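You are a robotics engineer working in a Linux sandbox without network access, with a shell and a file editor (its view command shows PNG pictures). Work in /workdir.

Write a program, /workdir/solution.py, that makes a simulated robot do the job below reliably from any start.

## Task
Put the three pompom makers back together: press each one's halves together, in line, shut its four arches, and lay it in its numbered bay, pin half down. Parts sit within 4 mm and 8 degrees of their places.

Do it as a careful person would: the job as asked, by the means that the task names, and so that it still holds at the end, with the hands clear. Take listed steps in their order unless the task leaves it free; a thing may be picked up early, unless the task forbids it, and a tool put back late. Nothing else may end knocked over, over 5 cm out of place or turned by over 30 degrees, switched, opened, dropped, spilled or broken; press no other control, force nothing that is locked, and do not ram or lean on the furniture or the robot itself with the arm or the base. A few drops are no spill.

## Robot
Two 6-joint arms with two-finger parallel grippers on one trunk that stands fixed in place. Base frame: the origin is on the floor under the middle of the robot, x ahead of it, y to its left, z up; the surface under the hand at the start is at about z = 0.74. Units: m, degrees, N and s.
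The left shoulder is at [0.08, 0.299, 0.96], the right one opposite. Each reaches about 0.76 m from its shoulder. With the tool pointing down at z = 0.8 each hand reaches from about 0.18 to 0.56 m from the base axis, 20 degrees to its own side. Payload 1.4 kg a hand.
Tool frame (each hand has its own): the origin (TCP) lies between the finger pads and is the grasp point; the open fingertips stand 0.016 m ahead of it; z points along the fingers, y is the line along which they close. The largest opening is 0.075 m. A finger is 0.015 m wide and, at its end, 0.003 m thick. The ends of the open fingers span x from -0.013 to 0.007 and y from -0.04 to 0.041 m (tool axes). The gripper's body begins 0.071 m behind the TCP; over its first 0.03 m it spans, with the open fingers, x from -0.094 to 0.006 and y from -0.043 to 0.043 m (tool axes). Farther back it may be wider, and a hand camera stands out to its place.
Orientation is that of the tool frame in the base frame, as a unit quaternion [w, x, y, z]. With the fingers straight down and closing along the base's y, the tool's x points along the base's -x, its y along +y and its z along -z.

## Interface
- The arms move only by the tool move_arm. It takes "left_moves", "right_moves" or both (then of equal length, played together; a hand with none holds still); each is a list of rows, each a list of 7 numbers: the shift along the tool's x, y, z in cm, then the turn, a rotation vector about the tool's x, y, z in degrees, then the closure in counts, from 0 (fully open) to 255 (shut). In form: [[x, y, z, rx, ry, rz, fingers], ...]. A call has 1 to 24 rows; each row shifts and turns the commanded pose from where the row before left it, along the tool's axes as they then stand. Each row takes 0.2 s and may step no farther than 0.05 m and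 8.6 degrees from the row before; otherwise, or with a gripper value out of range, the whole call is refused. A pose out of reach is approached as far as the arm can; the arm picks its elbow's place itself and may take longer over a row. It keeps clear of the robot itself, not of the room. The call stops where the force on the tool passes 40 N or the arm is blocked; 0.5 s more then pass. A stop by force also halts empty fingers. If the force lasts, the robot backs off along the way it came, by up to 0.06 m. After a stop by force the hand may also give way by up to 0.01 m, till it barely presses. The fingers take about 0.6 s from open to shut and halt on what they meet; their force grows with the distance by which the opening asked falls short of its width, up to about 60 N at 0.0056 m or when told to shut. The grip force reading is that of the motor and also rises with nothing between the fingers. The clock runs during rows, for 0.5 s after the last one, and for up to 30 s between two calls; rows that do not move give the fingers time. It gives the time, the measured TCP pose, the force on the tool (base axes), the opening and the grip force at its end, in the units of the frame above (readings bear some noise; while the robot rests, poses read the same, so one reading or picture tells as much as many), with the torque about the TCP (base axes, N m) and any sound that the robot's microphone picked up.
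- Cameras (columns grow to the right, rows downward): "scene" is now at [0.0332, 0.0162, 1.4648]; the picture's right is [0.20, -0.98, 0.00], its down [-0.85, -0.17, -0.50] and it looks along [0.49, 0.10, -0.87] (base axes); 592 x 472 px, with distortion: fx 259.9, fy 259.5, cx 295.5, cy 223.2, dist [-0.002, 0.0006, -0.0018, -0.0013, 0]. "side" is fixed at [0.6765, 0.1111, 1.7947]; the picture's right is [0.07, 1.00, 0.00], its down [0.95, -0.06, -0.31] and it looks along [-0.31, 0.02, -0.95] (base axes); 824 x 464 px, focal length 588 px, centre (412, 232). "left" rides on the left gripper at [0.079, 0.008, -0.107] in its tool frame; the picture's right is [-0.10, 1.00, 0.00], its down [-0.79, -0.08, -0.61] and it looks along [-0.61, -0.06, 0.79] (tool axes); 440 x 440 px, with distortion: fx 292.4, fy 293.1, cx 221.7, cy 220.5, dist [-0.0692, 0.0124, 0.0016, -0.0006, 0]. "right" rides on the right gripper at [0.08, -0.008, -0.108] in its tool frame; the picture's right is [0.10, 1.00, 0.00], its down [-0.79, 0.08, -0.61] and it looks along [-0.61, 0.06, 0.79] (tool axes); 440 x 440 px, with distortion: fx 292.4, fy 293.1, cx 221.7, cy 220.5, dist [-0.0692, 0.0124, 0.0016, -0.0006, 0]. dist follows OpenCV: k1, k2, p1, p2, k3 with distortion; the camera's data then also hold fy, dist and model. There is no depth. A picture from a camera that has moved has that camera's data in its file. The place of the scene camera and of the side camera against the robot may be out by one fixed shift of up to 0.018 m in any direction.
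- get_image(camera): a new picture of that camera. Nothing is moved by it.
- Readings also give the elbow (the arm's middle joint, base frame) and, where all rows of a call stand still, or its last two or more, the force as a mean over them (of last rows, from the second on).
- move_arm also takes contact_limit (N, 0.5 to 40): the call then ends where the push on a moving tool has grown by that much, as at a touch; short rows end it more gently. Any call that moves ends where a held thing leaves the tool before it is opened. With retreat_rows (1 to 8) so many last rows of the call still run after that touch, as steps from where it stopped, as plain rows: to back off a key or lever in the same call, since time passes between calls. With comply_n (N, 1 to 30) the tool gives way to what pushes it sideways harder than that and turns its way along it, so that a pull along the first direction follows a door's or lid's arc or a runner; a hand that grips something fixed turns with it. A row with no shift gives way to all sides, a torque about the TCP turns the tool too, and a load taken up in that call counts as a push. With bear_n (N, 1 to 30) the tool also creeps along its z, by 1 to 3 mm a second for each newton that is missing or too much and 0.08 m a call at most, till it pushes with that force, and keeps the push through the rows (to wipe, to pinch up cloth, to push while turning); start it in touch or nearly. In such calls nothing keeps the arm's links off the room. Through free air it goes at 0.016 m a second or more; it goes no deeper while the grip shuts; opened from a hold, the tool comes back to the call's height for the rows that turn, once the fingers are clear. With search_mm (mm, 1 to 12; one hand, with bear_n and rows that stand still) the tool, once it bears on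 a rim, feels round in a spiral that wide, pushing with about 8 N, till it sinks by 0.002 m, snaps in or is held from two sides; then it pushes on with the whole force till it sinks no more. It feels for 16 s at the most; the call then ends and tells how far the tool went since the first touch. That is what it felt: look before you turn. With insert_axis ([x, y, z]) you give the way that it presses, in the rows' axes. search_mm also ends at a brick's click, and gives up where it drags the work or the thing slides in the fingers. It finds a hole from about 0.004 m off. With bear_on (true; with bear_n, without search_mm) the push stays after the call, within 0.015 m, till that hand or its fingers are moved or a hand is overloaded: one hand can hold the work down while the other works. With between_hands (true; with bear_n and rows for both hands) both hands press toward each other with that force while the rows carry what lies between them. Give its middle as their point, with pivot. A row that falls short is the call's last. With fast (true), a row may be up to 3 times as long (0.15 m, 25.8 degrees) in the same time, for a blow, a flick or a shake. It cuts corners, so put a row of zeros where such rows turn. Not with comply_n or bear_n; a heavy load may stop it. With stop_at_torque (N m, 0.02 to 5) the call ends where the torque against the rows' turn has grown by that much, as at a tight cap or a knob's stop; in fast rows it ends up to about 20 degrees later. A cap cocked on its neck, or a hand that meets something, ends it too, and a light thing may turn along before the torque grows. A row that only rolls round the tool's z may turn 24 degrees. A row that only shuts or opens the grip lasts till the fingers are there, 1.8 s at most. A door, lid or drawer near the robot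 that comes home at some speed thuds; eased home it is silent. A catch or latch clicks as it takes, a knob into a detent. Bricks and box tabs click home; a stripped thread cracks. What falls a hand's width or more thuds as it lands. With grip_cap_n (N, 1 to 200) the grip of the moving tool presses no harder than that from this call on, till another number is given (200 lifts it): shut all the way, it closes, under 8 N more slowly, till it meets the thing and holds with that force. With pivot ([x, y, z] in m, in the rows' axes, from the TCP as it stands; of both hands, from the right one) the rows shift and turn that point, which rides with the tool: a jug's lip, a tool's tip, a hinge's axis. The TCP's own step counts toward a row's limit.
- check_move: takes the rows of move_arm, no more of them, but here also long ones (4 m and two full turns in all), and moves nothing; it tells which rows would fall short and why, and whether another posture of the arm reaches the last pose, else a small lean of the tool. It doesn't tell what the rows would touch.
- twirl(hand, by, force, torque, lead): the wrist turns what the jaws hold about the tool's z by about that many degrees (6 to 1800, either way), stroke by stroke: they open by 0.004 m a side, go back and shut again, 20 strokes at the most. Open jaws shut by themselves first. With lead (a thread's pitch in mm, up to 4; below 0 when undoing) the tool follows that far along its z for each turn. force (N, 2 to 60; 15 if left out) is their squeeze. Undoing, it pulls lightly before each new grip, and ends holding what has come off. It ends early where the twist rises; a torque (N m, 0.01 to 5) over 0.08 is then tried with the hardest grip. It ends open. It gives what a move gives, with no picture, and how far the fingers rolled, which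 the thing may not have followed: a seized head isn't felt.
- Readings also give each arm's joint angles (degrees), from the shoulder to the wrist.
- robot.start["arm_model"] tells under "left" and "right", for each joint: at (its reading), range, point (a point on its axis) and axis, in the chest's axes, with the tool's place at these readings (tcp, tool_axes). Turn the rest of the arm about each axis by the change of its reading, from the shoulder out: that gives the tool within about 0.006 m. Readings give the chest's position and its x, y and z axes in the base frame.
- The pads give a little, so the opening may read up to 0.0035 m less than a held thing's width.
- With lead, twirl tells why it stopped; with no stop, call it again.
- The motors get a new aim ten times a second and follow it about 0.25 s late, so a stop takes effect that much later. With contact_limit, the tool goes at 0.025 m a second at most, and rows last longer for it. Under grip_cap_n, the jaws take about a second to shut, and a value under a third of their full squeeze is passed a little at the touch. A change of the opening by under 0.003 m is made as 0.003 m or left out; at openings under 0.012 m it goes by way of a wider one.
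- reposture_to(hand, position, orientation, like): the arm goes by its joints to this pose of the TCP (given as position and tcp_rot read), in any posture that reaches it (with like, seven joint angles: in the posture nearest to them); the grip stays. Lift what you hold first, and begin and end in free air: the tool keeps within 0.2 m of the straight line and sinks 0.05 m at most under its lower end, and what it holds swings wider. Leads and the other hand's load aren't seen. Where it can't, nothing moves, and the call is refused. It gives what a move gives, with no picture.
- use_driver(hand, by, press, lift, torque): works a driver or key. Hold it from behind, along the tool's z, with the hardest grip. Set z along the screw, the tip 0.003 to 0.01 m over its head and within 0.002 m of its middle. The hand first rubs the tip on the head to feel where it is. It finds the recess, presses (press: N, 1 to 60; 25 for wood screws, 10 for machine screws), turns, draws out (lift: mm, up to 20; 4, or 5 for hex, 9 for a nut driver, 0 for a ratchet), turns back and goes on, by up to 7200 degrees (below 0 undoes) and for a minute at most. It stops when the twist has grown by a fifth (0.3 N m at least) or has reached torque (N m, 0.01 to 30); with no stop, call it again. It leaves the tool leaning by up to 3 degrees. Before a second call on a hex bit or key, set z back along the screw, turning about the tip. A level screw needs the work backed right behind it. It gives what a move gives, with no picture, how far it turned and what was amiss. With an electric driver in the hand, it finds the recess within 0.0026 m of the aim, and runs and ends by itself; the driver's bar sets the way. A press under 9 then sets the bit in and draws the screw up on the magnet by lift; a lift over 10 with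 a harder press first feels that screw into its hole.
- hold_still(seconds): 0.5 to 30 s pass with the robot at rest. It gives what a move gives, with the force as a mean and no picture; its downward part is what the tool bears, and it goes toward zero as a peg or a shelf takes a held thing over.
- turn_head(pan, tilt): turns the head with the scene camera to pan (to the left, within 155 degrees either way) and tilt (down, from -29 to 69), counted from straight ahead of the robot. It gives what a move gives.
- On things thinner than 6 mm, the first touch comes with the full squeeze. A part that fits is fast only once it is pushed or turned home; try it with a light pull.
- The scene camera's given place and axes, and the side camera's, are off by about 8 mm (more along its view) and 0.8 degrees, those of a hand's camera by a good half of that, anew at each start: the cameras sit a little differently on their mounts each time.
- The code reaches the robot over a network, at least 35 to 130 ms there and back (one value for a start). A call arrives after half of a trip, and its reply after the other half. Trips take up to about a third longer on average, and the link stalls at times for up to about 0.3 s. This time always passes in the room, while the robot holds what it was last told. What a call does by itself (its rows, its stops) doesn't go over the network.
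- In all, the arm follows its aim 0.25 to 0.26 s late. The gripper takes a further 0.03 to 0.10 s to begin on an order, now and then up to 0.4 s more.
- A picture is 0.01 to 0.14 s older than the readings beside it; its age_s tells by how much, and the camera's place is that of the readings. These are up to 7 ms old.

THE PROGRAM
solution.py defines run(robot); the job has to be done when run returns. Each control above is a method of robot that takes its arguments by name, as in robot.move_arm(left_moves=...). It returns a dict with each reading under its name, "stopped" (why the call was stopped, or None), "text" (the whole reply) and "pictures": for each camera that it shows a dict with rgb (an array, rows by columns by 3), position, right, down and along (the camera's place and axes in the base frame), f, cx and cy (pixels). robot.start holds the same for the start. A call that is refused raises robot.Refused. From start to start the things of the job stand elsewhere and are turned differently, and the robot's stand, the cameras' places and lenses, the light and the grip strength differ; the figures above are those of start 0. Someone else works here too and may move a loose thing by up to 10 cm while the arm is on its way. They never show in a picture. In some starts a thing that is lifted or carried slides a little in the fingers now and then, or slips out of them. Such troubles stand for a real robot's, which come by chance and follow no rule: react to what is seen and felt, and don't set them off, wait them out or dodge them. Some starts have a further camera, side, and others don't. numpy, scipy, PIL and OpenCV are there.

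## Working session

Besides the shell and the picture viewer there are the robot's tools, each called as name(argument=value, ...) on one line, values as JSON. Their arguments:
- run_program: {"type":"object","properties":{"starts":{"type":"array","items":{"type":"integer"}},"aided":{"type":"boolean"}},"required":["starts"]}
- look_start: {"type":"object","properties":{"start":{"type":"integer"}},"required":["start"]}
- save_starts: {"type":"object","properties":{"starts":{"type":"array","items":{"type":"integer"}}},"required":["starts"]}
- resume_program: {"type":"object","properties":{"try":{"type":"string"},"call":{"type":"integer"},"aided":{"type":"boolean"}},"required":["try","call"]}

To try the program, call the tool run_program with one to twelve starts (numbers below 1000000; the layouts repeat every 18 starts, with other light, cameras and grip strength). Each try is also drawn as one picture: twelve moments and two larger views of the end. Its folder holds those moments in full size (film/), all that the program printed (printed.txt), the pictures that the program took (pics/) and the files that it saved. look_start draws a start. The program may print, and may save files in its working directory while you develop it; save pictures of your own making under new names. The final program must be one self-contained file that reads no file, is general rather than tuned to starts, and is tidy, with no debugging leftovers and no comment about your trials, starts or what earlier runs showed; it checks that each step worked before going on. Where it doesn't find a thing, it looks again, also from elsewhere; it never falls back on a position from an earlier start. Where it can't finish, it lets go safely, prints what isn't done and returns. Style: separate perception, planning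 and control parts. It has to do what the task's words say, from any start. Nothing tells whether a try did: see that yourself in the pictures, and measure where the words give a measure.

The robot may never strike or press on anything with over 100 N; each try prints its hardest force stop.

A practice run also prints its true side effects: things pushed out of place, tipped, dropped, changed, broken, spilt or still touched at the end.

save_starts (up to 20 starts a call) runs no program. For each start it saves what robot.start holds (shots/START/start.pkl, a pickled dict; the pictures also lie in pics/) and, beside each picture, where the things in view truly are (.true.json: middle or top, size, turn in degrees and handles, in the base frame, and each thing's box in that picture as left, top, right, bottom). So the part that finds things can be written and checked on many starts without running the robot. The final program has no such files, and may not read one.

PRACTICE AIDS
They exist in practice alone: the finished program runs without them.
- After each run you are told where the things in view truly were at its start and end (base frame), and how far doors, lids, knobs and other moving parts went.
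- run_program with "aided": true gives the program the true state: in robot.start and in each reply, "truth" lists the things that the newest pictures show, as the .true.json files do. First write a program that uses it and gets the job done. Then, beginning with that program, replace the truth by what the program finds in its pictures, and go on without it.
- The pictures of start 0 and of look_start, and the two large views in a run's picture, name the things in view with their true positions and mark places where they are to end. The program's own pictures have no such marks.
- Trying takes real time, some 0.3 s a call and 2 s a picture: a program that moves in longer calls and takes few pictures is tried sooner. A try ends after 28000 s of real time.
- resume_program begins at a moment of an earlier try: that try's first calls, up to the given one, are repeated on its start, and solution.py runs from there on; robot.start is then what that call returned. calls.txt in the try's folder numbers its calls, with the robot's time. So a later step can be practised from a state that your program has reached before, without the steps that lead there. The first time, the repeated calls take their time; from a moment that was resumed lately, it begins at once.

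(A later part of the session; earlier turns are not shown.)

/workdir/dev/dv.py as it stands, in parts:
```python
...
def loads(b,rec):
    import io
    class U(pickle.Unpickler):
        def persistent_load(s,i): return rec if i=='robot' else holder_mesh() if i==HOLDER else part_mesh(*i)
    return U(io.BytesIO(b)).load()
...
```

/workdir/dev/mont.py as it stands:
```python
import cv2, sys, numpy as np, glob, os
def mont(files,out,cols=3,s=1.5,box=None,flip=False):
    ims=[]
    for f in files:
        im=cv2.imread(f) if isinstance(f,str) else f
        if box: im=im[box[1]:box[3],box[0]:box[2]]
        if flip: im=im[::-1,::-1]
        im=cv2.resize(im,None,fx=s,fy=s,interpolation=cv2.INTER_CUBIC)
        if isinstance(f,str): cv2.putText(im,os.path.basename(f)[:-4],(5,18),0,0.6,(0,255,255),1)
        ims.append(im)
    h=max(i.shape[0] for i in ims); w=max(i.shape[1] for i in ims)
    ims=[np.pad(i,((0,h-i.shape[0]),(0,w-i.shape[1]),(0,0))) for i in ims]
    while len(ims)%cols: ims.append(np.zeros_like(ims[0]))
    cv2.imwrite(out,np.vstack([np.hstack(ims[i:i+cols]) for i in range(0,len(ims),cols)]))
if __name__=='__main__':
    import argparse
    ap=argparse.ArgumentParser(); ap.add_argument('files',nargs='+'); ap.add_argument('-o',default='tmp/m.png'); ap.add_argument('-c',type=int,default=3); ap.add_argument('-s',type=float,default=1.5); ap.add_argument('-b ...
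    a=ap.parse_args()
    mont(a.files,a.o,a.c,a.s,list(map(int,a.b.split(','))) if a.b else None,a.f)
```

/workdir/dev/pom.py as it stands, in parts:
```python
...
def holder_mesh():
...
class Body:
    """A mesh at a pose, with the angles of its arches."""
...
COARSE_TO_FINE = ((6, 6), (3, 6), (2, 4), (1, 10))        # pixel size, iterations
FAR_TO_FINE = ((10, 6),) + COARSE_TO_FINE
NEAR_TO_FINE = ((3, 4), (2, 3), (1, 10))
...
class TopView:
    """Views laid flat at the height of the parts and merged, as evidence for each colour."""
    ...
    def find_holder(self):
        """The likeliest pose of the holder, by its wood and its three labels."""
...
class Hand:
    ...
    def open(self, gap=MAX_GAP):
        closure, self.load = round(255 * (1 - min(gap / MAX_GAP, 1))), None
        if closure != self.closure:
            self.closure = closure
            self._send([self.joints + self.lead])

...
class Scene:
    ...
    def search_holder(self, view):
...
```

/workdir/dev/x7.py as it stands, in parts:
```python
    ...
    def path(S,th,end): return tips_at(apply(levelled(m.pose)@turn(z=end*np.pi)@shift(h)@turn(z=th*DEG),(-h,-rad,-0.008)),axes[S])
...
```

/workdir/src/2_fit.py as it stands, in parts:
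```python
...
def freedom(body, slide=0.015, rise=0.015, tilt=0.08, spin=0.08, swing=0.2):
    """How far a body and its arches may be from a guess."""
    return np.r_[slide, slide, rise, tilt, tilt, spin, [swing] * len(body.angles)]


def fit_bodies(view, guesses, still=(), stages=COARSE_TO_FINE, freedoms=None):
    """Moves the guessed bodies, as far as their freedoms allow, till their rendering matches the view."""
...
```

run_program(starts=[0,12], aided=true)

```text
start 0: the program ran to its end; ended at 596 s after 219 calls; force stops 0; side effects: none; picture: runs/021_start0/film.png
truly, at the start (base frame, m): pin half middle [0.386, 0.203, 0.762], turned 8.0 degrees; pin half middle [0.441, 0.498, 0.762], turned -133.0 degrees; pin half middle [0.45, 0.344, 0.762], turned -1.0 degrees; socket half middle [0.346, -0.232, 0.757], turned 98.0 degrees; socket half middle [0.332, 0.008, 0.757], turned -83.0 degrees; socket half middle [0.477, -0.17, 0.757], turned -42.0 degrees; teal first upper arch middle [0.341, -0.057, 0.754], turned to 168.0 degrees (shut 0.0, open 180.0); teal second upper arch middle [0.322, 0.073, 0.754], turned to 170.0 degrees (shut 0.0, open 180.0); white first upper arch middle [0.339, -0.177, 0.754], turned to 166.0 degrees (shut 0.0, open 180.0); blue second upper arch middle [0.419, -0.121, 0.754], turned to 169.0 degrees (shut 0.0, open 180.0); work board middle [0.436, 0.07, 0.744], turned -90.0 degrees; white second lower arch middle [0.331, 0.196, 0.76], turned to 168.0 degrees (shut 0.0, open 180.0); blue second lower arch middle [0.374, 0.343, 0.761], turned to 170.0 degrees (shut 0.0, open 180.0); white first lower arch middle [0.44, 0.212, 0.76], turned to 172.0 degrees (shut 0.0, open 180.0); teal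 first lower arch middle [0.397, 0.449, 0.76], turned to 170.0 degrees (shut 0.0, open 180.0); maker holder middle [0.53, 0.067, 0.759], turned -90.0 degrees
truly, at the end (base frame, m): pin half middle [0.386, 0.203, 0.762], turned 8.0 degrees; pin half middle [0.393, -0.164, 0.774], turned 135.0 degrees; pin half middle [0.45, 0.344, 0.762], turned -1.0 degrees; socket half middle [0.329, -0.29, 0.757], turned -179.0 degrees; socket half middle [0.311, -0.004, 0.757], turned -57.0 degrees; socket half middle [0.477, -0.17, 0.757], turned -42.0 degrees; blue second lower arch middle [0.374, 0.343, 0.761], turned to 170.0 degrees (shut 0.0, open 180.0); white first upper arch middle [0.274, -0.291, 0.754], turned to 166.7 degrees (shut 0.0, open 180.0); white second upper arch middle [0.384, -0.287, 0.754], turned to 171.0 degrees (shut 0.0, open 180.0); pompom kit box middle [0.344, -0.709, 0.758], turned 3.0 degrees; white second lower arch middle [0.331, 0.196, 0.76], turned to 168.0 degrees (shut 0.0, open 180.0); blue first lower arch middle [0.526, 0.344, 0.761], turned to 168.0 degrees (shut 0.0, open 180.0); white first lower arch middle [0.44, 0.212, 0.76], turned to 172.0 degrees (shut 0.0, open 180.0); teal second lower arch middle [0.437, -0.211, 0.766], turned to 178.9 degrees (shut 0.0, open 180.0); teal first lower arch middle [0.347, -0.119, 0.769], turned to 155.1 degrees (shut 0.0, open 180.0); blue second upper arch middle [0.419, -0.121, 0.754], turned to 169.0 degrees (shut 0.0, open 180.0)
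truly, parts that move: teal first upper arch turns from 0 (shut) to 180 (open) degrees: 168 at the start, 164.5 to 168 on the way, 167.1 at the end; teal second upper arch turns from 0 (shut) to 180 (open) degrees: 170 at the start, 168.1 to 170 on the way, 168.3 at the end; white first upper arch turns from 0 (shut) to 180 (open) degrees: 166 at the start, 166 to 166.7 on the way, 166.7 at the end; blue second upper arch turns from 0 (shut) to 180 (open) degrees: 169 at the start, 169 to 169 on the way, 169 at the end; white second lower arch turns from 0 (shut) to 180 (open) degrees: 168 at the start, 168 to 168 on the way, 168 at the end; blue second lower arch turns from 0 (shut) to 180 (open) degrees: 170 at the start, 170 to 170 on the way, 170 at the end; white first lower arch turns from 0 (shut) to 180 (open) degrees: 172 at the start, 172 to 172 on the way, 172 at the end; teal first lower arch turns from 0 (shut) to 180 (open) degrees: 170 at the start, 152.1 to 170 on the way, 155.1 at the end
#61 Looking again, because the 48 mm pin half is not where it was.
#80 Looking again, because not all parts were found.
  !! call 110 stopped: stopped in row 1 (right hand): the held thing left the tool; the commanded pose is now the measured one
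#110 Looking again, because the right hand was stopped: stopped in row 1 (right hand): the held thing left the tool; the commanded pose is now the measured one.
#128 Looking again, because a place is out of reach.
#143 Looking again, because the 48 mm pin half is not where it was.
#160 Looking again, because the 48 mm pin half is not where it was.
#176 Looking again, because the 48 mm pin half is not where it was.
#213 Looking again, because the 48 mm pin half is not where it was.
#219 The 38 mm maker is NOT done.
#219 The 48 mm maker is NOT done.
#219 The 58 mm maker is NOT done.
219 calls, 578 s real, clock 596

start 12: the program ran to its end; ended at 431 s after 180 calls; force stops 0; side effects: none; picture: runs/021_start12/film.png
truly, at the start (base frame, m): pin half middle [0.465, 0.092, 0.762], turned -120.0 degrees; pin half middle [0.559, 0.473, 0.76], turned 35.0 degrees; pin half middle [0.481, 0.273, 0.762], turned -120.0 degrees; socket half middle [0.486, -0.415, 0.757], turned 22.0 degrees; socket half middle [0.464, -0.343, 0.757], turned -179.0 degrees; socket half middle [0.611, -0.244, 0.757], turned 19.0 degrees; white second upper arch middle [0.436, -0.437, 0.754], turned to 171.0 degrees (shut 0.0, open 180.0); teal first upper arch middle [0.399, -0.345, 0.754], turned to 168.0 degrees (shut 0.0, open 180.0); white first lower arch middle [0.439, 0.044, 0.76], turned to 172.0 degrees (shut 0.0, open 180.0); blue first lower arch middle [0.444, 0.207, 0.761], turned to 168.0 degrees (shut 0.0, open 180.0); white second lower arch middle [0.493, 0.14, 0.76], turned to 168.0 degrees (shut 0.0, open 180.0); white first upper arch middle [0.538, -0.395, 0.754], turned to 166.0 degrees (shut 0.0, open 180.0); teal second upper arch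 middle [0.529, -0.339, 0.754], turned to 170.0 degrees (shut 0.0, open 180.0); work board middle [0.536, 0.02, 0.744], turned -90.0 degrees; blue second upper arch middle [0.54, -0.27, 0.754], turned to 169.0 degrees (shut 0.0, open 180.0); pompom kit box middle [0.444, -0.759, 0.758], turned 3.0 degrees
truly, at the end (base frame, m): pin half middle [0.466, -0.009, 0.762], turned -70.0 degrees; pin half middle [0.559, 0.473, 0.76], turned 35.0 degrees; pin half middle [0.481, 0.273, 0.762], turned -120.0 degrees; socket half middle [0.488, -0.414, 0.757], turned 22.0 degrees; socket half middle [0.464, -0.343, 0.757], turned -179.0 degrees; socket half middle [0.611, -0.244, 0.757], turned 19.0 degrees; teal first upper arch middle [0.399, -0.345, 0.754], turned to 168.0 degrees (shut 0.0, open 180.0); white second upper arch middle [0.437, -0.436, 0.754], turned to 171.1 degrees (shut 0.0, open 180.0); teal second lower arch middle [0.506, 0.434, 0.765], turned to 169.0 degrees (shut 0.0, open 180.0); blue second lower arch middle [0.516, 0.34, 0.761], turned to 170.0 degrees (shut 0.0, open 180.0); white first upper arch middle [0.539, -0.394, 0.754], turned to 165.9 degrees (shut 0.0, open 180.0); teal second upper arch middle [0.529, -0.339, 0.754], turned to 170.0 degrees (shut 0.0, open 180.0); blue first lower arch middle [0.444, 0.207, 0.761], turned to 168.0 degrees (shut 0.0, open 180.0); blue second upper arch middle [0.54, -0.27, 0.754], turned to 169.0 degrees (shut 0.0, open 180.0); pompom kit box middle [0.444, -0.759, 0.758], turned 3.0 degrees; teal first lower arch middle [0.611, 0.511, 0.751], turned to 170.0 degrees (shut 0.0, open 180.0)
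truly, parts that move: white second upper arch turns from 0 (shut) to 180 (open) degrees: 171 at the start, 171 to 171.1 on the way, 171.1 at the end; teal first upper arch turns from 0 (shut) to 180 (open) degrees: 168 at the start, 168 to 168 on the way, 168 at the end; white first lower arch turns from 0 (shut) to 180 (open) degrees: 172 at the start, 172 to 172 on the way, 172 at the end; blue first lower arch turns from 0 (shut) to 180 (open) degrees: 168 at the start, 168 to 168 on the way, 168 at the end; white second lower arch turns from 0 (shut) to 180 (open) degrees: 168 at the start, 168 to 168 on the way, 168 at the end; white first upper arch turns from 0 (shut) to 180 (open) degrees: 166 at the start, 165.9 to 166 on the way, 165.9 at the end; teal second upper arch turns from 0 (shut) to 180 (open) degrees: 170 at the start, 170 to 170 on the way, 170 at the end; blue second upper arch turns from 0 (shut) to 180 (open) degrees: 169 at the start, 169 to 169 on the way, 169 at the end
#56 Looking again, because the 38 mm socket half is not in the fingers as it should be.
#77 Looking again, because the 38 mm socket half is not where it was.
#92 Looking again, because the 38 mm socket half is not where it was.
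#109 Looking again, because the 38 mm socket half is not where it was.
#125 Looking again, because the 38 mm socket half is not where it was.
#142 Looking again, because the 38 mm socket half is not where it was.
#159 Looking again, because the 38 mm socket half is not where it was.
#175 Looking again, because the 38 mm socket half is not where it was.
#180 The 38 mm maker is NOT done.
#180 The 48 mm maker is NOT done.
#180 The 58 mm maker is NOT done.
180 calls, 389 s real, clock 431
```

```bash
cd /workdir; ls runs | tail -3
```

```text
020_start0
021_start0
021_start12
```

```bash
cd /workdir; grep -v "^#[0-9]* t=[0-9]*     " runs/021_start0/log.txt | grep -v BENCH | cut -c1-250 | sed -n 4,50p; echo; grep -v BENCH runs/021_start12/log.txt | cut -c1-250 | sed -n 4,42p
```

```text
#9 t=16  holder True (1.1s) 0.72[10.5 4.7 9.2 | -2.6 0.1 5.0] ('(549.7,62.7,-0.0 yaw -0.3 tilt 0.1)', 'err [19.7  -4.29 -0.02] -0 tt0') True
#14 t=27  holder True (1.5s) 0.59[-39.9 4.3 -7.0 | 0.6 0.9 1.8] ; 0.60[-11.1 -5.5 -0.9 | 0.6 -0.2 5.8] ('(512.4,45.7,-0.1 yaw -2.2 tilt 0.3)', 'err [-17.57 -21.34  -0.15] -2 tt0') True
#16 t=33 SURVEY (16.7s) 53 fits [0.94, 0.86, 0.75, 0.75, 0.91, 0.69, 0.94, 0.86, 0.64, 0.71, 0.94, 0.86, 0.94, 0.86, 0.8, 0.9, 0.94, 0.8, 0.72, 0.9, 0.72, 0.73, 0.58, 0.6, 0.97, 0.88, 0.54, 0.57, 0.68, 0.61, 0.62, 0.53, 0.77, 0.77, 0.78, 0.77, 0.57, 
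#16 t=33 ROUTE p48 (0.0s) left cost 1.3 pitch 28 head -40 True (412.4,488.2,15.5 yaw 45.2 tilt 0.7) -> (336.0,-182.0,16.0 yaw -55.0 tilt 0.0)
#19 t=61  locate l p48 (0.9s) 0.91[-3.3 2.6 2.3 | 0.3 -0.3 -0.1] -> (408.7,488.6,16.2 yaw 45.7 tilt 0.5) [169. 170.] lm err [-32.26  -9.37   0.16] -1 tt0
#21 t=62  locate l p48 (1.3s) 0.91[1.9 -2.1 -0.1 | -0.0 -0.2 -0.2] -> (409.8,486.4,16.1 yaw 45.2 tilt 0.5) [169. 170.] lm err [-31.25 -11.56   0.07] -2 tt0
#29 t=72  shut l gap 7.9
#31 t=74  load l p48 (1.7s) 0.88[1.0 0.6 0.8 | -0.2 -0.7 -2.3] gap 7.9 err [-30.93 -11.77   1.85] -2 tt1
#34 t=83  load l p48 (1.6s) 0.87[0.0 0.2 -0.0 | -0.6 -0.2 -0.1] gap 7.9 err [-42.72 -14.74   6.25] -2 tt1
#40 t=91  locate l p48 (2.3s) 0.83[1.0 -0.4 0.3 | 5.8 -2.6 -1.5] ; 0.83[1.0 -0.4 0.3 | 5.8 -2.6 -1.5] ; 0.83[1.0 -0.4 0.3 | 5.8 -2.6 -1.5] -> (340.3,-187.9,25.4 yaw -56.4 tilt 5.7) [171. 162.] -- err [-41.41 -15.57   7.38] -1 tt7
#40 t=91 ROUTE s48 (0.1s) right cost 0.1 pitch 0 head -0 True (343.0,2.8,-1.3 yaw 95.9 tilt 5.4) -> (340.3,-187.9,25.4 yaw 123.6 tilt 0.0)
#45 t=108  locate r s48 (1.4s) 0.58[10.8 -7.3 8.8 | -1.2 -2.6 -8.3] ; 0.87[14.3 -2.8 1.2 | 0.6 -1.1 0.2] -> (362.1,1.7,-0.2 yaw 96.3 tilt 1.7) [170. 167.] lm err [29.77 -6.3  -0.22] -1 tt0
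#47 t=110  locate r s48 (1.6s) 0.83[4.4 -0.5 -0.2 | -0.1 0.6 -0.5] ; 0.83[4.4 -0.5 -0.2 | -0.1 0.6 -0.5] ; 0.83[4.4 -0.5 -0.2 | -0.1 0.6 -0.5] -> (366.5,1.9,-0.1 yaw 96.0 tilt 1.3) [170. 167.] lm err [34.19 -6.1  -0.14] -1 tt0
#56 t=121  shut r gap 34.2
#58 t=122  load r s48 (1.8s) 0.75[-1.9 0.6 1.1 | -0.4 1.7 0.4] ; 0.75[-1.9 0.6 1.1 | -0.4 1.6 0.4] gap 34.2 err [33.69 -5.14  0.96] -0 tt1
#61 t=127  locate r p48 FAILED (5.1s) 0.64[-14.5 -3.2 -39.3 | 5.7 -11.0 5.3] 0.79[-0.1 -0.1 -0.0 | -0.4 0.3 0.1] ; 0.50[8.5 -2.2 35.5 | 12.1 -4.3 -3.6] 0.79[-0.1 -0.1 -0.1 | -0.4 0.3 0.1] ; 0.54[7.9 -2.6 33.8 | 12.1 -4.4 -3.2] 0.79[-0.1 -0.1 -0.1 | -
#61 t=127 JOINED 48 FAILED (34.0s) [-113.67  144.     18.    -20.  ]
#61 t=127 !!! Looking again, because the 48 mm pin half is not where it was.
#73 t=156  holder True (1.4s) 0.66[-0.9 5.0 1.1 | -0.5 0.0 0.5] ; 0.87[1.3 3.4 1.4 | -0.3 -0.6 3.3] ('(494.6,51.7,0.3 yaw -1.7 tilt 0.4)', 'err [-35.35 -15.28   0.33] -2 tt0') True
#78 t=168  holder True (1.5s) 0.81[52.4 7.8 -19.5 | -0.8 -0.3 0.5] ; 0.81[35.3 -0.6 -19.4 | -1.0 -0.8 -1.4] ('(547.3,59.4,-19.4 yaw -1.4 tilt 1.3)', 'err [ 17.26  -7.63 -19.43] -1 tt0') False
#80 t=173 SURVEY (24.0s) 76 fits [0.93, 0.77, 0.93, 0.85, 0.84, 0.95, 0.93, 0.86, 0.67, 0.75, 0.9, 0.45, 0.93, 0.86, 0.93, 0.86, 0.85, 0.95, 0.87, 0.84, 0.65, 0.58, 0.82, 0.77, 0.84, 0.82, 0.82, 0.93, 0.86, 0.78, 0.85, 0.95, 0.8, 0.87, 0.84, 0.57, 0.
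#80 t=173 !!! Looking again, because not all parts were found.
#86 t=209  holder True (1.3s) 0.69[-36.7 -8.2 14.1 | -1.5 7.4 -2.1] ; 0.68[16.7 2.5 0.3 | -0.3 0.4 3.6] ('(510.6,51.2,-5.4 yaw -3.5 tilt 7.2)', 'err [-19.41 -15.83  -5.36] -4 tt0') False
#91 t=220  holder True (1.3s) 0.92[33.6 11.0 -17.5 | 2.0 -1.2 2.5] ; 0.85[33.5 -1.0 -17.0 | -1.6 -0.7 -1.6] ('(544.2,62.1,-22.9 yaw -0.8 tilt 5.5)', 'err [ 14.22  -4.88 -22.88] -1 tt0') False
#93 t=226 SURVEY (11.0s) 35 fits [0.93, 0.93, 0.81, 0.83, 0.95, 0.69, 0.92, 0.76, 0.92, 0.45, 0.57, 0.57, 0.54, 0.75, 0.66, 0.69, 0.59, 0.76, 0.92, 0.43, 0.56, 0.61, 0.62, 0.46, 0.48, 0.71, 0.66, 0.97, 0.91, 0.97, 0.88, 0.7, 0.62, 0.84, 0.85]
#93 t=226 ROUTE p48 (2.4s) right cost 6.0 pitch 0 head -140 False (349.6,-65.9,9.3 yaw 85.8 tilt 9.3) -> (411.0,68.0,16.0 yaw 90.0 tilt 0.0)
#96 t=251  locate r p48 (1.9s) 0.71[7.1 4.6 4.8 | 2.2 -0.5 0.0] ; 0.70[7.3 5.0 8.3 | 7.3 -2.3 1.3] ; 0.70[7.3 5.0 8.2 | 7.1 -2.3 1.3] -> (356.7,-61.4,14.1 yaw 85.9 tilt 8.8) [ -2. 162.] -- err [-17.98 123.97   0.1 ] -47 tt118
#98 t=253  locate r p48 (2.1s) 0.69[4.5 -1.9 -1.7 | 1.6 -1.7 0.7] ; 0.67[4.4 -1.5 -0.5 | 1.5 -1.6 0.7] ; 0.67[4.5 -1.5 -0.6 | 1.4 -1.6 0.7] -> (361.2,-63.3,12.4 yaw 86.6 tilt 7.4) [ -3. 155.] -- err [-13.51 122.05  -1.6 ] -46 tt118
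#110 t=268  shut r gap 6.8
#110 t=268 !!! Looking again, because the right hand was stopped: stopped in row 1 (right hand): the held thing left the tool; the commanded pose is now the measured one.
#118 t=285  holder True (1.4s) 0.68[-33.7 -8.0 23.8 | 0.6 -4.7 -0.2] ; 0.68[16.5 2.1 0.9 | -0.1 0.7 4.0] ('(510.7,54.3,0.7 yaw -1.0 tilt 0.7)', 'err [-19.31 -12.75   0.68] -1 tt0') True
#123 t=297  holder True (1.2s) 0.86[31.1 10.1 -23.4 | -0.3 4.8 0.3] ; 0.86[21.8 8.3 -22.7 | 0.1 5.5 9.3] ('(541.8,64.4,-22.7 yaw -0.7 tilt 5.5)', 'err [ 11.77  -2.64 -22.68] -1 tt0') False
#125 t=303 SURVEY (8.1s) 30 fits [0.94, 0.73, 0.94, 0.86, 0.77, 0.73, 0.94, 0.86, 0.91, 0.68, 0.89, 0.43, 0.83, 0.86, 0.48, 0.77, 0.73, 0.91, 0.47, 0.49, 0.55, 0.55, 0.77, 0.73, 0.72, 0.66, 0.76, 0.67, 0.97, 0.81]
#125 t=303 ROUTE p48 (2.4s) right cost 6.5 pitch 20 head -80 False (402.3,-176.2,10.7 yaw 126.1 tilt 14.7) -> (336.0,188.0,16.0 yaw 120.0 tilt 0.0)
#128 t=323  locate r p48 (2.1s) 0.64[5.1 -1.6 -2.1 | -12.4 33.1 12.8] ; 0.78[1.5 -8.0 12.5 | -18.4 37.2 12.7] ; 0.78[1.6 -8.0 12.3 | -18.1 37.3 12.9] -> (403.8,-184.2,23.2 yaw 134.6 tilt 55.8) [176. 169.] -- err [29.14  1.14  9.17] 2 tt118
#128 t=323 !!! Looking again, because a place is out of reach.
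#133 t=333  holder True (1.5s) 0.66[-44.0 -13.0 32.6 | 0.1 -1.9 0.1] ; 0.51[-26.5 15.1 54.1 | 1.6 0.1 1.0] ('(497.8,51.3,10.0 yaw -0.6 tilt 3.6)', 'err [-32.22 -15.67   9.97] -1 tt0') False
#137 t=343  holder True (1.3s) 0.61[-31.1 -7.8 31.3 | -0.5 1.5 -1.6] ; 0.89[22.4 4.3 -21.0 | -0.4 5.3 4.4] ('(542.4,64.3,-21.0 yaw -0.6 tilt 5.3)', 'err [ 12.36  -2.75 -21.  ] -1 tt0') False
#139 t=349 SURVEY (15.9s) 61 fits [0.93, 0.5, 0.93, 0.85, 0.79, 0.92, 0.81, 0.91, 0.74, 0.91, 0.77, 0.6, 0.66, 0.47, 0.66, 0.66, 0.74, 0.53, 0.89, 0.97, 0.88, 0.68, 0.44, 0.59, 0.6, 0.53, 0.52, 0.55, 0.58, 0.44, 0.58, 0.97, 0.87, 0.68, 0.46, 0.59, 0.
#139 t=349 ROUTE p48 (2.1s) left cost 2.6 pitch 35 head -160 True (403.6,-177.4,25.5 yaw 133.0 tilt 49.5) -> (361.0,43.0,16.0 yaw 110.0 tilt 0.0)
#143 t=380  locate l p48 FAILED (2.3s) 0.34[-5.6 18.9 16.2 | 4.7 4.1 -2.9] ; 0.50[-12.4 46.0 62.9 | -6.9 16.3 5.3] ; 0.50[-11.8 44.3 60.8 | -8.3 14.9 3.9] -> (403.6,-177.4,25.5 yaw 133.0 tilt 49.5) [177. 168.] -- err [28.94  7.89 11.51] -0 tt118
#143 t=380 !!! Looking again, because the 48 mm pin half is not where it was.
#149 t=395  holder True (1.3s) 0.66[-33.0 -13.9 15.7 | -2.0 1.5 -2.7] ; 0.66[11.3 0.4 -5.3 | -2.6 6.7 -3.3] ('(509.3,50.4,-5.3 yaw -3.5 tilt 7.2)', 'err [-20.67 -16.59  -5.3 ] -3 tt0') False
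#154 t=407  holder True (1.1s) 0.88[42.9 10.9 -14.7 | 1.4 -2.4 3.1] ; 0.88[32.3 5.3 -20.0 | -1.4 4.2 -5.2] ('(552.2,61.3,-20.0 yaw -0.3 tilt 4.5)', 'err [ 22.22  -5.69 -19.97] -0 tt0') False
#156 t=413 SURVEY (2.6s) 9 fits [0.94, 0.94, 0.84, 0.89, 0.96, 0.96, 0.8, 0.74, 0.85]
#156 t=413 ROUTE p48 (2.0s) left cost 2.4 pitch 35 head 180 False (403.1,-180.7,15.1 yaw 133.9 tilt 51.0) -> (386.0,38.0,16.0 yaw 120.0 tilt 0.0)
#160 t=432  locate l p48 FAILED (1.8s) 0.58[12.0 -56.1 -29.4 | 21.3 -28.7 4.6] ; 0.37[-0.1 16.0 17.0 | 7.3 -4.2 -3.0] ; 0.40[-6.1 33.9 29.6 | 8.2 -6.1 -5.1] -> (403.1,-180.7,15.1 yaw 133.9 tilt 51.0) [181. 168.] -- err [28.42  4.61  1.09] 1 tt118

#8 t=16  holder True (1.0s) 0.86[-27.5 -4.5 14.4 | -2.0 -1.6 -6.9] ('(632.0,27.9,-0.0 yaw 2.9 tilt 0.1)', 'err [ 1.97 10.86 -0.01] 3 tt0') True
#13 t=26  holder True (1.3s) 0.68[4.7 -4.6 -8.0 | 1.1 4.3 -2.5] ; 0.85[8.8 0.5 -2.7 | 0.2 -3.1 3.8] ('(609.3,15.9,-0.1 yaw -0.2 tilt 0.2)', 'err [-20.65  -1.14  -0.06] -0 tt0') True
#15 t=31 SURVEY (6.0s) 12 fits [0.93, 0.83, 0.85, 0.93, 0.78, 0.87, 0.92, 0.77, 0.96, 0.77, 0.5, 0.85]
#15 t=31     H (609.3,15.9,-0.1 yaw -0.2 tilt 0.2) [] lm err [-20.65  -1.14  -0.06] -0 tt0
#15 t=31     p58 (462.7,280.6,15.8 yaw 59.7 tilt 0.3) [170. 168.] lm err [-18.     7.61  -0.18] -0 tt0
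#15 t=31     s58 (602.4,-231.8,3.3 yaw 19.7 tilt 3.1) [170. 169.] lm 
#15 t=31     p48 (539.4,481.9,15.4 yaw 35.8 tilt 9.8) [170. 169.] -- err [-19.27   9.28   1.44] 1 tt10
#15 t=31     s48 (462.6,-336.8,1.4 yaw 2.9 tilt 2.3) [170. 168.] lm err [-1.41  6.16  1.37] 2 tt0
#15 t=31     p38 (447.8,93.9,16.7 yaw 60.0 tilt 0.6) [168. 172.] lm err [-17.2    1.92   0.67] -0 tt0
#15 t=31     s38 (487.2,-408.3,-2.4 yaw 24.0 tilt 3.1) [165. 171.] -- err [ 1.2   6.7  -2.45] 2 tt0
#15 t=31 ROUTE p38 (0.1s) left cost 0.1 pitch 0 head -40 True (447.8,93.9,16.7 yaw 60.0 tilt 0.6) -> (448.0,-8.0,16.0 yaw 110.0 tilt 0.0)
#18 t=49  locate l p38 (0.9s) 0.96[-1.4 -2.1 0.1 | 0.3 -0.5 0.2] -> (448.1,93.4,16.2 yaw 59.5 tilt 0.4) [168. 172.] lm err [-16.92   1.43   0.17] -1 tt0
#20 t=50  locate l p38 (1.4s) 0.93[0.4 -0.6 -0.5 | -0.3 -0.5 0.1] -> (447.7,93.4,15.9 yaw 59.4 tilt 0.7) [168. 172.] lm err [-17.29   1.41  -0.05] -1 tt0
#30 t=62  shut l gap 8.0
#32 t=63  load l p38 (1.5s) 0.87[-1.2 2.0 0.1 | -0.2 -0.4 -0.1] gap 8.0 err [-18.34   1.94   1.73] -1 tt1
#34 t=67  load l p38 (1.7s) 0.89[-0.0 0.1 0.1 | -0.1 -0.1 -0.1] gap 8.0 err [-19.2    0.33  -0.2 ] -0 tt1
#40 t=75  locate l p38 (1.0s) 0.93[1.1 0.6 1.0 | -0.3 -0.7 0.0] -> (448.2,-7.5,16.6 yaw 110.1 tilt 0.5) [168. 172.] lm err [-17.81   1.47   0.57] 0 tt0
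#40 t=75 ROUTE s38 (0.0s) right cost 0.2 pitch 0 head -0 True (487.2,-408.3,-2.4 yaw 24.0 tilt 3.1) -> (448.2,-7.5,16.6 yaw 110.1 tilt 0.0)
#44 t=89  locate r s38 (2.4s) 0.80[-2.8 -6.5 13.7 | -1.0 -0.3 -1.5] ; 0.61[-2.5 -12.0 43.7 | 10.7 -1.4 -5.5] ; 0.41[-2.3 -20.2 53.3 | -17.5 -0.0 -12.0] -> (484.4,-414.8,11.3 yaw 22.5 tilt 2.1) [166. 174.] -- err [-1.57  0.21 11.29] 1 tt0
#46 t=92  locate r s38 (2.2s) 0.75[1.5 -5.3 -0.2 | 0.6 -0.0 -0.1] ; 0.75[1.5 -5.3 -0.2 | 0.4 -0.1 -0.2] ; 0.69[2.8 -10.5 -1.0 | 4.5 5.6 -8.6] -> (485.9,-420.1,11.1 yaw 22.4 tilt 2.7) [166. 173.] -- err [-0.07 -5.1  11.13] 0 tt0
#54 t=102  shut r gap 26.8
#56 t=103  load r s38 FAILED (2.0s) 0.61[3.3 1.0 -3.8 | -0.7 -2.5 -0.2] ; 0.51[0.1 0.0 0.2 | 0.7 0.6 0.2] gap 26.8 err [-0.46 -6.8  12.06] 0 tt1
#56 t=103 JOINED 38 FAILED (23.6s) [  18.   -403.67    8.    -88.  ]
#56 t=103 !!! Looking again, because the 38 mm socket half is not in the fingers as it should be.
#67 t=125  holder True (1.4s) 0.87[3.3 3.9 -0.8 | 0.2 0.1 0.1] ; 0.87[-3.4 1.8 -0.9 | 0.1 -0.1 -0.1] ('(613.0,20.1,-0.4 yaw 0.0 tilt 0.2)', 'err [-16.95   3.05  -0.41] 0 tt0') True
#72 t=136  holder True (1.4s) 0.64[20.9 0.5 -4.9 | 1.2 2.2 1.5] ; 0.84[8.2 -0.3 -1.6 | 0.2 -1.4 5.2] ('(612.7,19.0,-1.1 yaw 0.0 tilt 1.1)', 'err [-17.27   2.05  -1.06] 0 tt0') True
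#74 t=141 SURVEY (3.4s) 10 fits [0.93, 0.92, 0.88, 0.94, 0.95, 0.76, 0.95, 0.75, 0.52, 0.82]
#74 t=141     H (612.7,19.0,-1.1 yaw 0.0 tilt 1.1) [] lm err [-17.27   2.05  -1.06] 0 tt0
#74 t=141     p58 (463.0,278.6,16.0 yaw 59.5 tilt 0.3) [170. 168.] lm err [-17.66   5.62  -0.  ] -0 tt0
#74 t=141     s58 (602.2,-233.8,2.8 yaw 19.3 tilt 2.3) [170. 169.] lm err [-8.83  9.84  2.78] 0 tt0
#74 t=141     p48 (541.6,479.1,14.6 yaw 35.3 tilt 10.3) [170. 169.] -- err [-17.09   6.48   0.57] 0 tt10
#74 t=141     s48 (458.8,-336.5,2.1 yaw 2.2 tilt 2.4) [170. 168.] lm err [-5.23  6.52  2.11] 1 tt0
#74 t=141     p38 (449.7,-8.9,20.9 yaw 111.2 tilt 4.8) [168. 172.] -- err [-16.25   0.08   4.88] 1 tt0
#74 t=141     s38 (484.2,-406.9,-1.8 yaw 23.2 tilt 3.4) [165. 171.] -- err [-3.83  6.75 -1.82] 1 tt0
#74 t=141 ROUTE s38 (0.0s) right cost 0.2 pitch 0 head -0 True (484.2,-406.9,-1.8 yaw 23.2 tilt 3.4) -> (449.7,-8.9,20.9 yaw 111.2 tilt 0.0)
#77 t=156  locate r s38 FAILED (2.1s) 0.59[-1.7 -10.1 22.2 | 0.4 2.8 -2.3] ; 0.29[-0.3 -15.8 36.3 | 10.2 9.5 -11.3] ; 0.21[-1.4 -16.9 52.0 | 7.4 9.9 -13.6] -> (484.2,-406.9,-1.8 yaw 23.2 tilt 3.4) [165. 171.] -- err [-3.83  6.75 -1.82] 1 tt0
#77 t=156 JOINED 38 FAILED (8.9s) [  22.   -404.67  -16.    -88.  ]
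#77 t=156 !!! Looking again, because the 38 mm socket half is not where it was.
#82 t=169  holder True (1.2s) 0.87[2.2 0.9 0.2 | -0.4 0.6 0.1] ; 0.87[-3.0 1.9 -0.8 | -0.1 -0.5 0.2] ('(614.6,19.8,-0.7 yaw 0.2 tilt 0.5)', 'err [-15.36   2.83  -0.67] 0 tt0') True
```

```bash
cd /workdir && python dev/mont.py -o tmp/m.jpg -c 3 -s 0.6 runs/021_start0/o009.jpg runs/021_start0/o014.jpg runs/021_start0/o073.jpg runs/021_start12/o044.jpg runs/021_start12/o046.jpg runs/021_start12/o077.jpg
```

```text
(no output)
```

View /workdir/tmp/m.jpg

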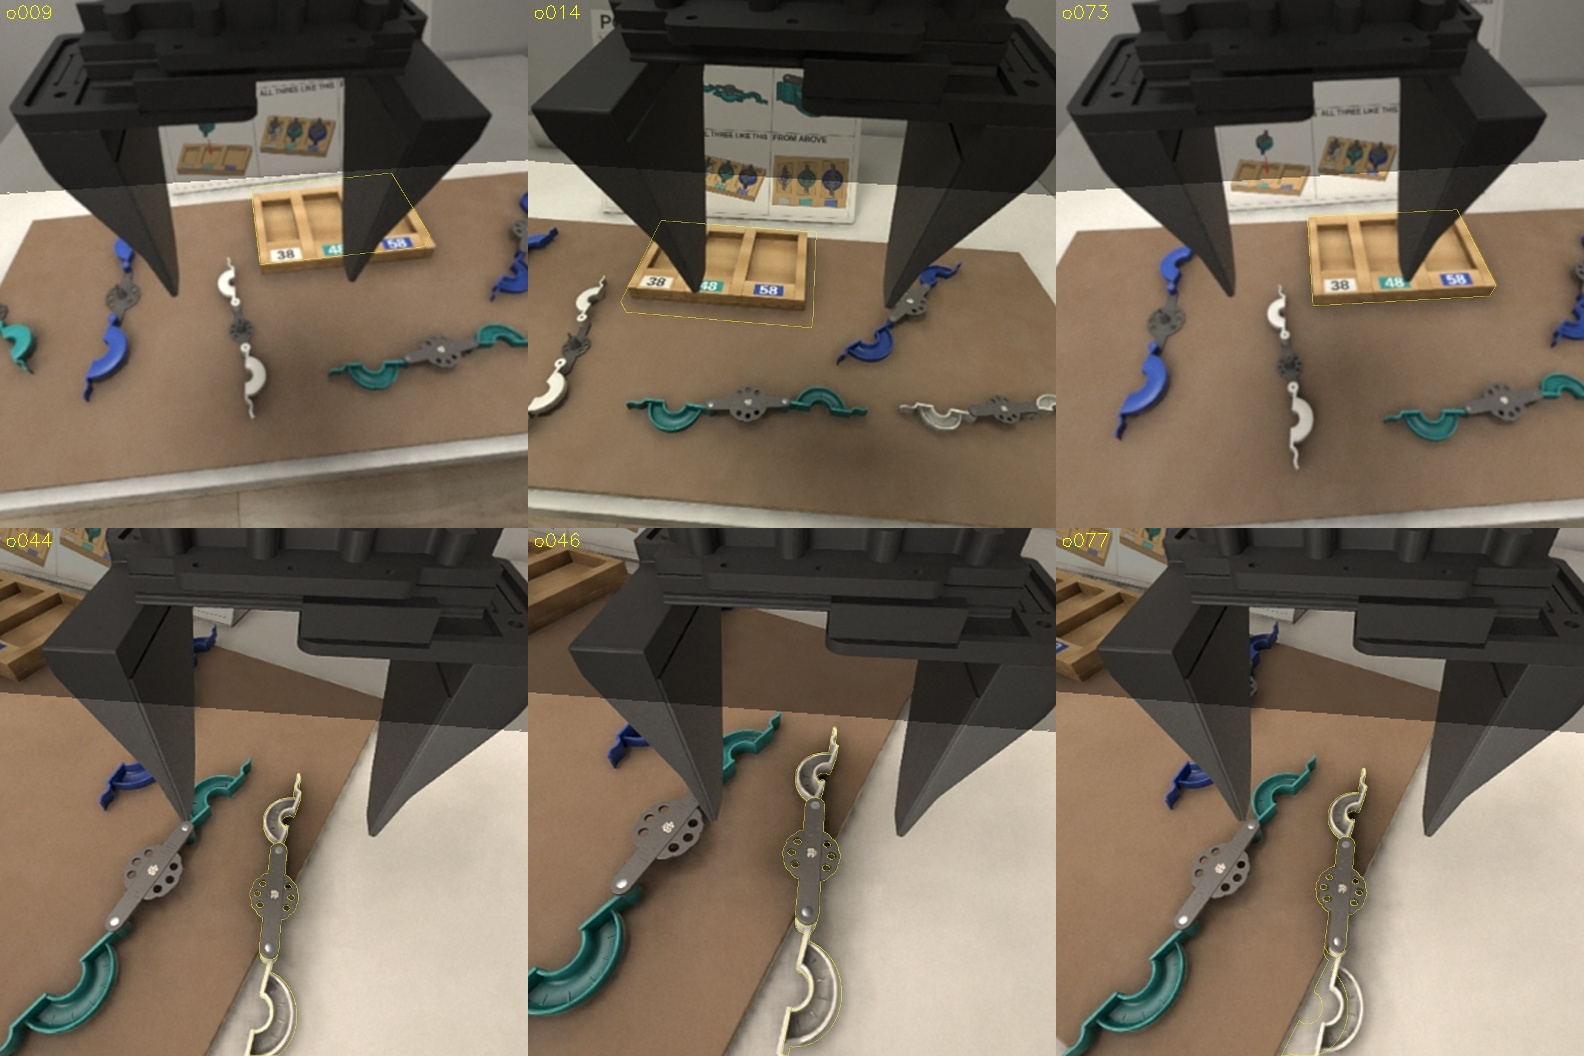

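```bash
cd /workdir && cat > dev/case.py <<'EOF'
import sys; sys.path.insert(0,'/workdir/dev')
from dv import *
import glob
class Fake:
    def __init__(s,pic): s.pic=pic
    def get_image(s,camera): return s.pic
def case(path):
    c=pickle.load(open(path,'rb')); scene,a,k=loads(c['case'],Fake(c['picture'])); return scene,a,k,c['truth']
EOF
cat > tmp/t1.py <<'EOF'
import sys; sys.path.insert(0,'/workdir/dev')
from case import *
files=sorted(glob.glob('/workdir/runs/021_*/c*search_holder.pkl'))[int(sys.argv[1])::2]
for f in files:
    scene,(view,),k,tr=case(f)
    top=TopView([view],scene.board); g=Body(holder_mesh(),top.find_holder()); out=[]
    for st,fr in ((FAR_TO_FINE,dict(slide=.03,rise=.03)),(COARSE_TO_FINE,dict(slide=.03,rise=.03)),(NEAR_TO_FINE,dict(slide=.03,rise=.03)),(((4,8),(2,8),(1,10)),dict(slide=.03,rise=.03)),(((2,12),(1,10)),dict(slide=.03,rise=.03)),(COARSE_TO_FINE,dict(slide=.01,rise=.002,tilt=.01))):
        t=time.time()
        try:
            fit,=fit_bodies(view,[g],(),st,[freedom(g,**fr)])
            if 'tilt' in fr: fit,=fit_bodies(view,[fit.body],(),NEAR_TO_FINE,[freedom(g,.03,.03)])
            out.append(f'{fit.agreement:.2f}')
        except Setback: out.append(' -- ')
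    print(f[-36:-18],*out,np.sqrt(np.diag(fit.covariance))*[1e3,1e3,1e3,57,57,57],flush=True)
EOF
export OMP_NUM_THREADS=1; python tmp/t1.py 0 > tmp/d0.txt & python tmp/t1.py 1 > tmp/d1.txt; wait; sort tmp/d0.txt tmp/d1.txt
```

```text
ns/021_start0/c009 0.72 0.88 0.88 0.88 0.88 0.88 [0.31 0.14 0.26 0.11 0.08 0.09]
ns/021_start0/c014 0.60 0.88 0.88 0.88 0.88 0.88 [0.28 0.11 0.29 0.1  0.07 0.07]
ns/021_start0/c073 0.87 0.87 0.87 0.87 0.87 0.87 [0.24 0.12 0.23 0.08 0.08 0.07]
ns/021_start0/c078 0.81 0.90 0.90 0.90 0.90 0.81 [0.65 0.21 0.59 0.21 0.14 0.17]
ns/021_start0/c086 0.68 0.87 0.87 0.87 0.87 0.87 [0.25 0.11 0.24 0.09 0.08 0.07]
ns/021_start0/c091 0.85 0.92 0.92 0.92 0.92 0.68 [0.81 0.23 0.75 0.26 0.18 0.22]
ns/021_start0/c118 0.69 0.87 0.87 0.87 0.87 0.87 [0.23 0.09 0.22 0.09 0.07 0.07]
ns/021_start0/c123 0.87 0.87 0.87 0.87 0.87 0.87 [0.37 0.13 0.33 0.09 0.09 0.09]
ns/021_start0/c133 0.88 0.88 0.88 0.88 0.88 0.88 [0.31 0.22 0.33 0.07 0.06 0.05]
ns/021_start0/c137 0.90 0.68 0.90 0.90 0.90 0.68 [0.88 0.4  0.8  0.4  0.25 0.33]
ns/021_start0/c149 0.66 0.88 0.88 0.88 0.88 0.88 [0.21 0.1  0.21 0.07 0.06 0.06]
ns/021_start0/c154 0.88 0.88 0.87 0.88 0.88 0.87 [0.51 0.11 0.42 0.09 0.07 0.09]
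ns/021_start0/c166 0.88 0.88 0.88 0.88 0.88 0.88 [0.28 0.18 0.29 0.06 0.06 0.05]
ns/021_start0/c170 0.93 0.93 0.93 0.93 0.93 0.85 [0.64 0.22 0.57 0.17 0.12 0.15]
ns/021_start0/c182 0.90 0.90 0.90 0.90 0.90 0.90 [0.23 0.14 0.23 0.07 0.05 0.05]
ns/021_start0/c186 0.86 0.91 0.91 0.91 0.91 0.91 [0.48 0.19 0.43 0.09 0.07 0.08]
s/021_start12/c008 0.86 0.86 0.86 0.86 0.86 0.86 [0.39 0.16 0.3  0.11 0.1  0.1 ]
s/021_start12/c013 0.85 0.85 0.89 0.89 0.89 0.85 [0.45 0.17 0.4  0.16 0.13 0.13]
s/021_start12/c067 0.87 0.87 0.87 0.87 0.87 0.87 [0.31 0.14 0.27 0.09 0.09 0.08]
s/021_start12/c072 0.84 0.84 0.84 0.84 0.88 0.84 [0.43 0.16 0.38 0.15 0.12 0.13]
s/021_start12/c082 0.87 0.87 0.87 0.87 0.87 0.87 [0.34 0.12 0.3  0.09 0.08 0.08]
s/021_start12/c087 0.83 0.83 0.83 0.83 0.83 0.83 [0.45 0.16 0.4  0.17 0.13 0.14]
s/021_start12/c098 0.86 0.86 0.86 0.86 0.86 0.86 [0.3  0.08 0.26 0.09 0.08 0.08]
s/021_start12/c102 0.88 0.84 0.84 0.88 0.88 0.84 [0.46 0.19 0.41 0.16 0.12 0.13]
s/021_start12/c114 0.60 0.88 0.88 0.88 0.88 0.88 [0.3  0.15 0.27 0.08 0.09 0.07]
s/021_start12/c118 0.87 0.87 0.87 0.87 0.87 0.87 [0.36 0.14 0.31 0.1  0.11 0.09]
s/021_start12/c130 0.69 0.89 0.89 0.89 0.89 0.89 [0.29 0.2  0.3  0.07 0.1  0.07]
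s/021_start12/c135 0.82 0.82 0.82 0.85 0.82 0.82 [0.41 0.13 0.35 0.14 0.14 0.11]
s/021_start12/c147 0.86 0.86 0.86 0.86 0.86 0.86 [0.3  0.13 0.26 0.08 0.09 0.07]
s/021_start12/c152 0.52 0.88 0.88 0.88 0.88 0.88 [0.42 0.09 0.35 0.11 0.08 0.1 ]
s/021_start12/c164 0.86 0.86 0.86 0.86 0.86 0.86 [0.29 0.1  0.25 0.11 0.09 0.09]
s/021_start12/c168 0.90 0.90 0.90 0.90 0.90 0.84 [0.51 0.19 0.44 0.14 0.13 0.12]
```

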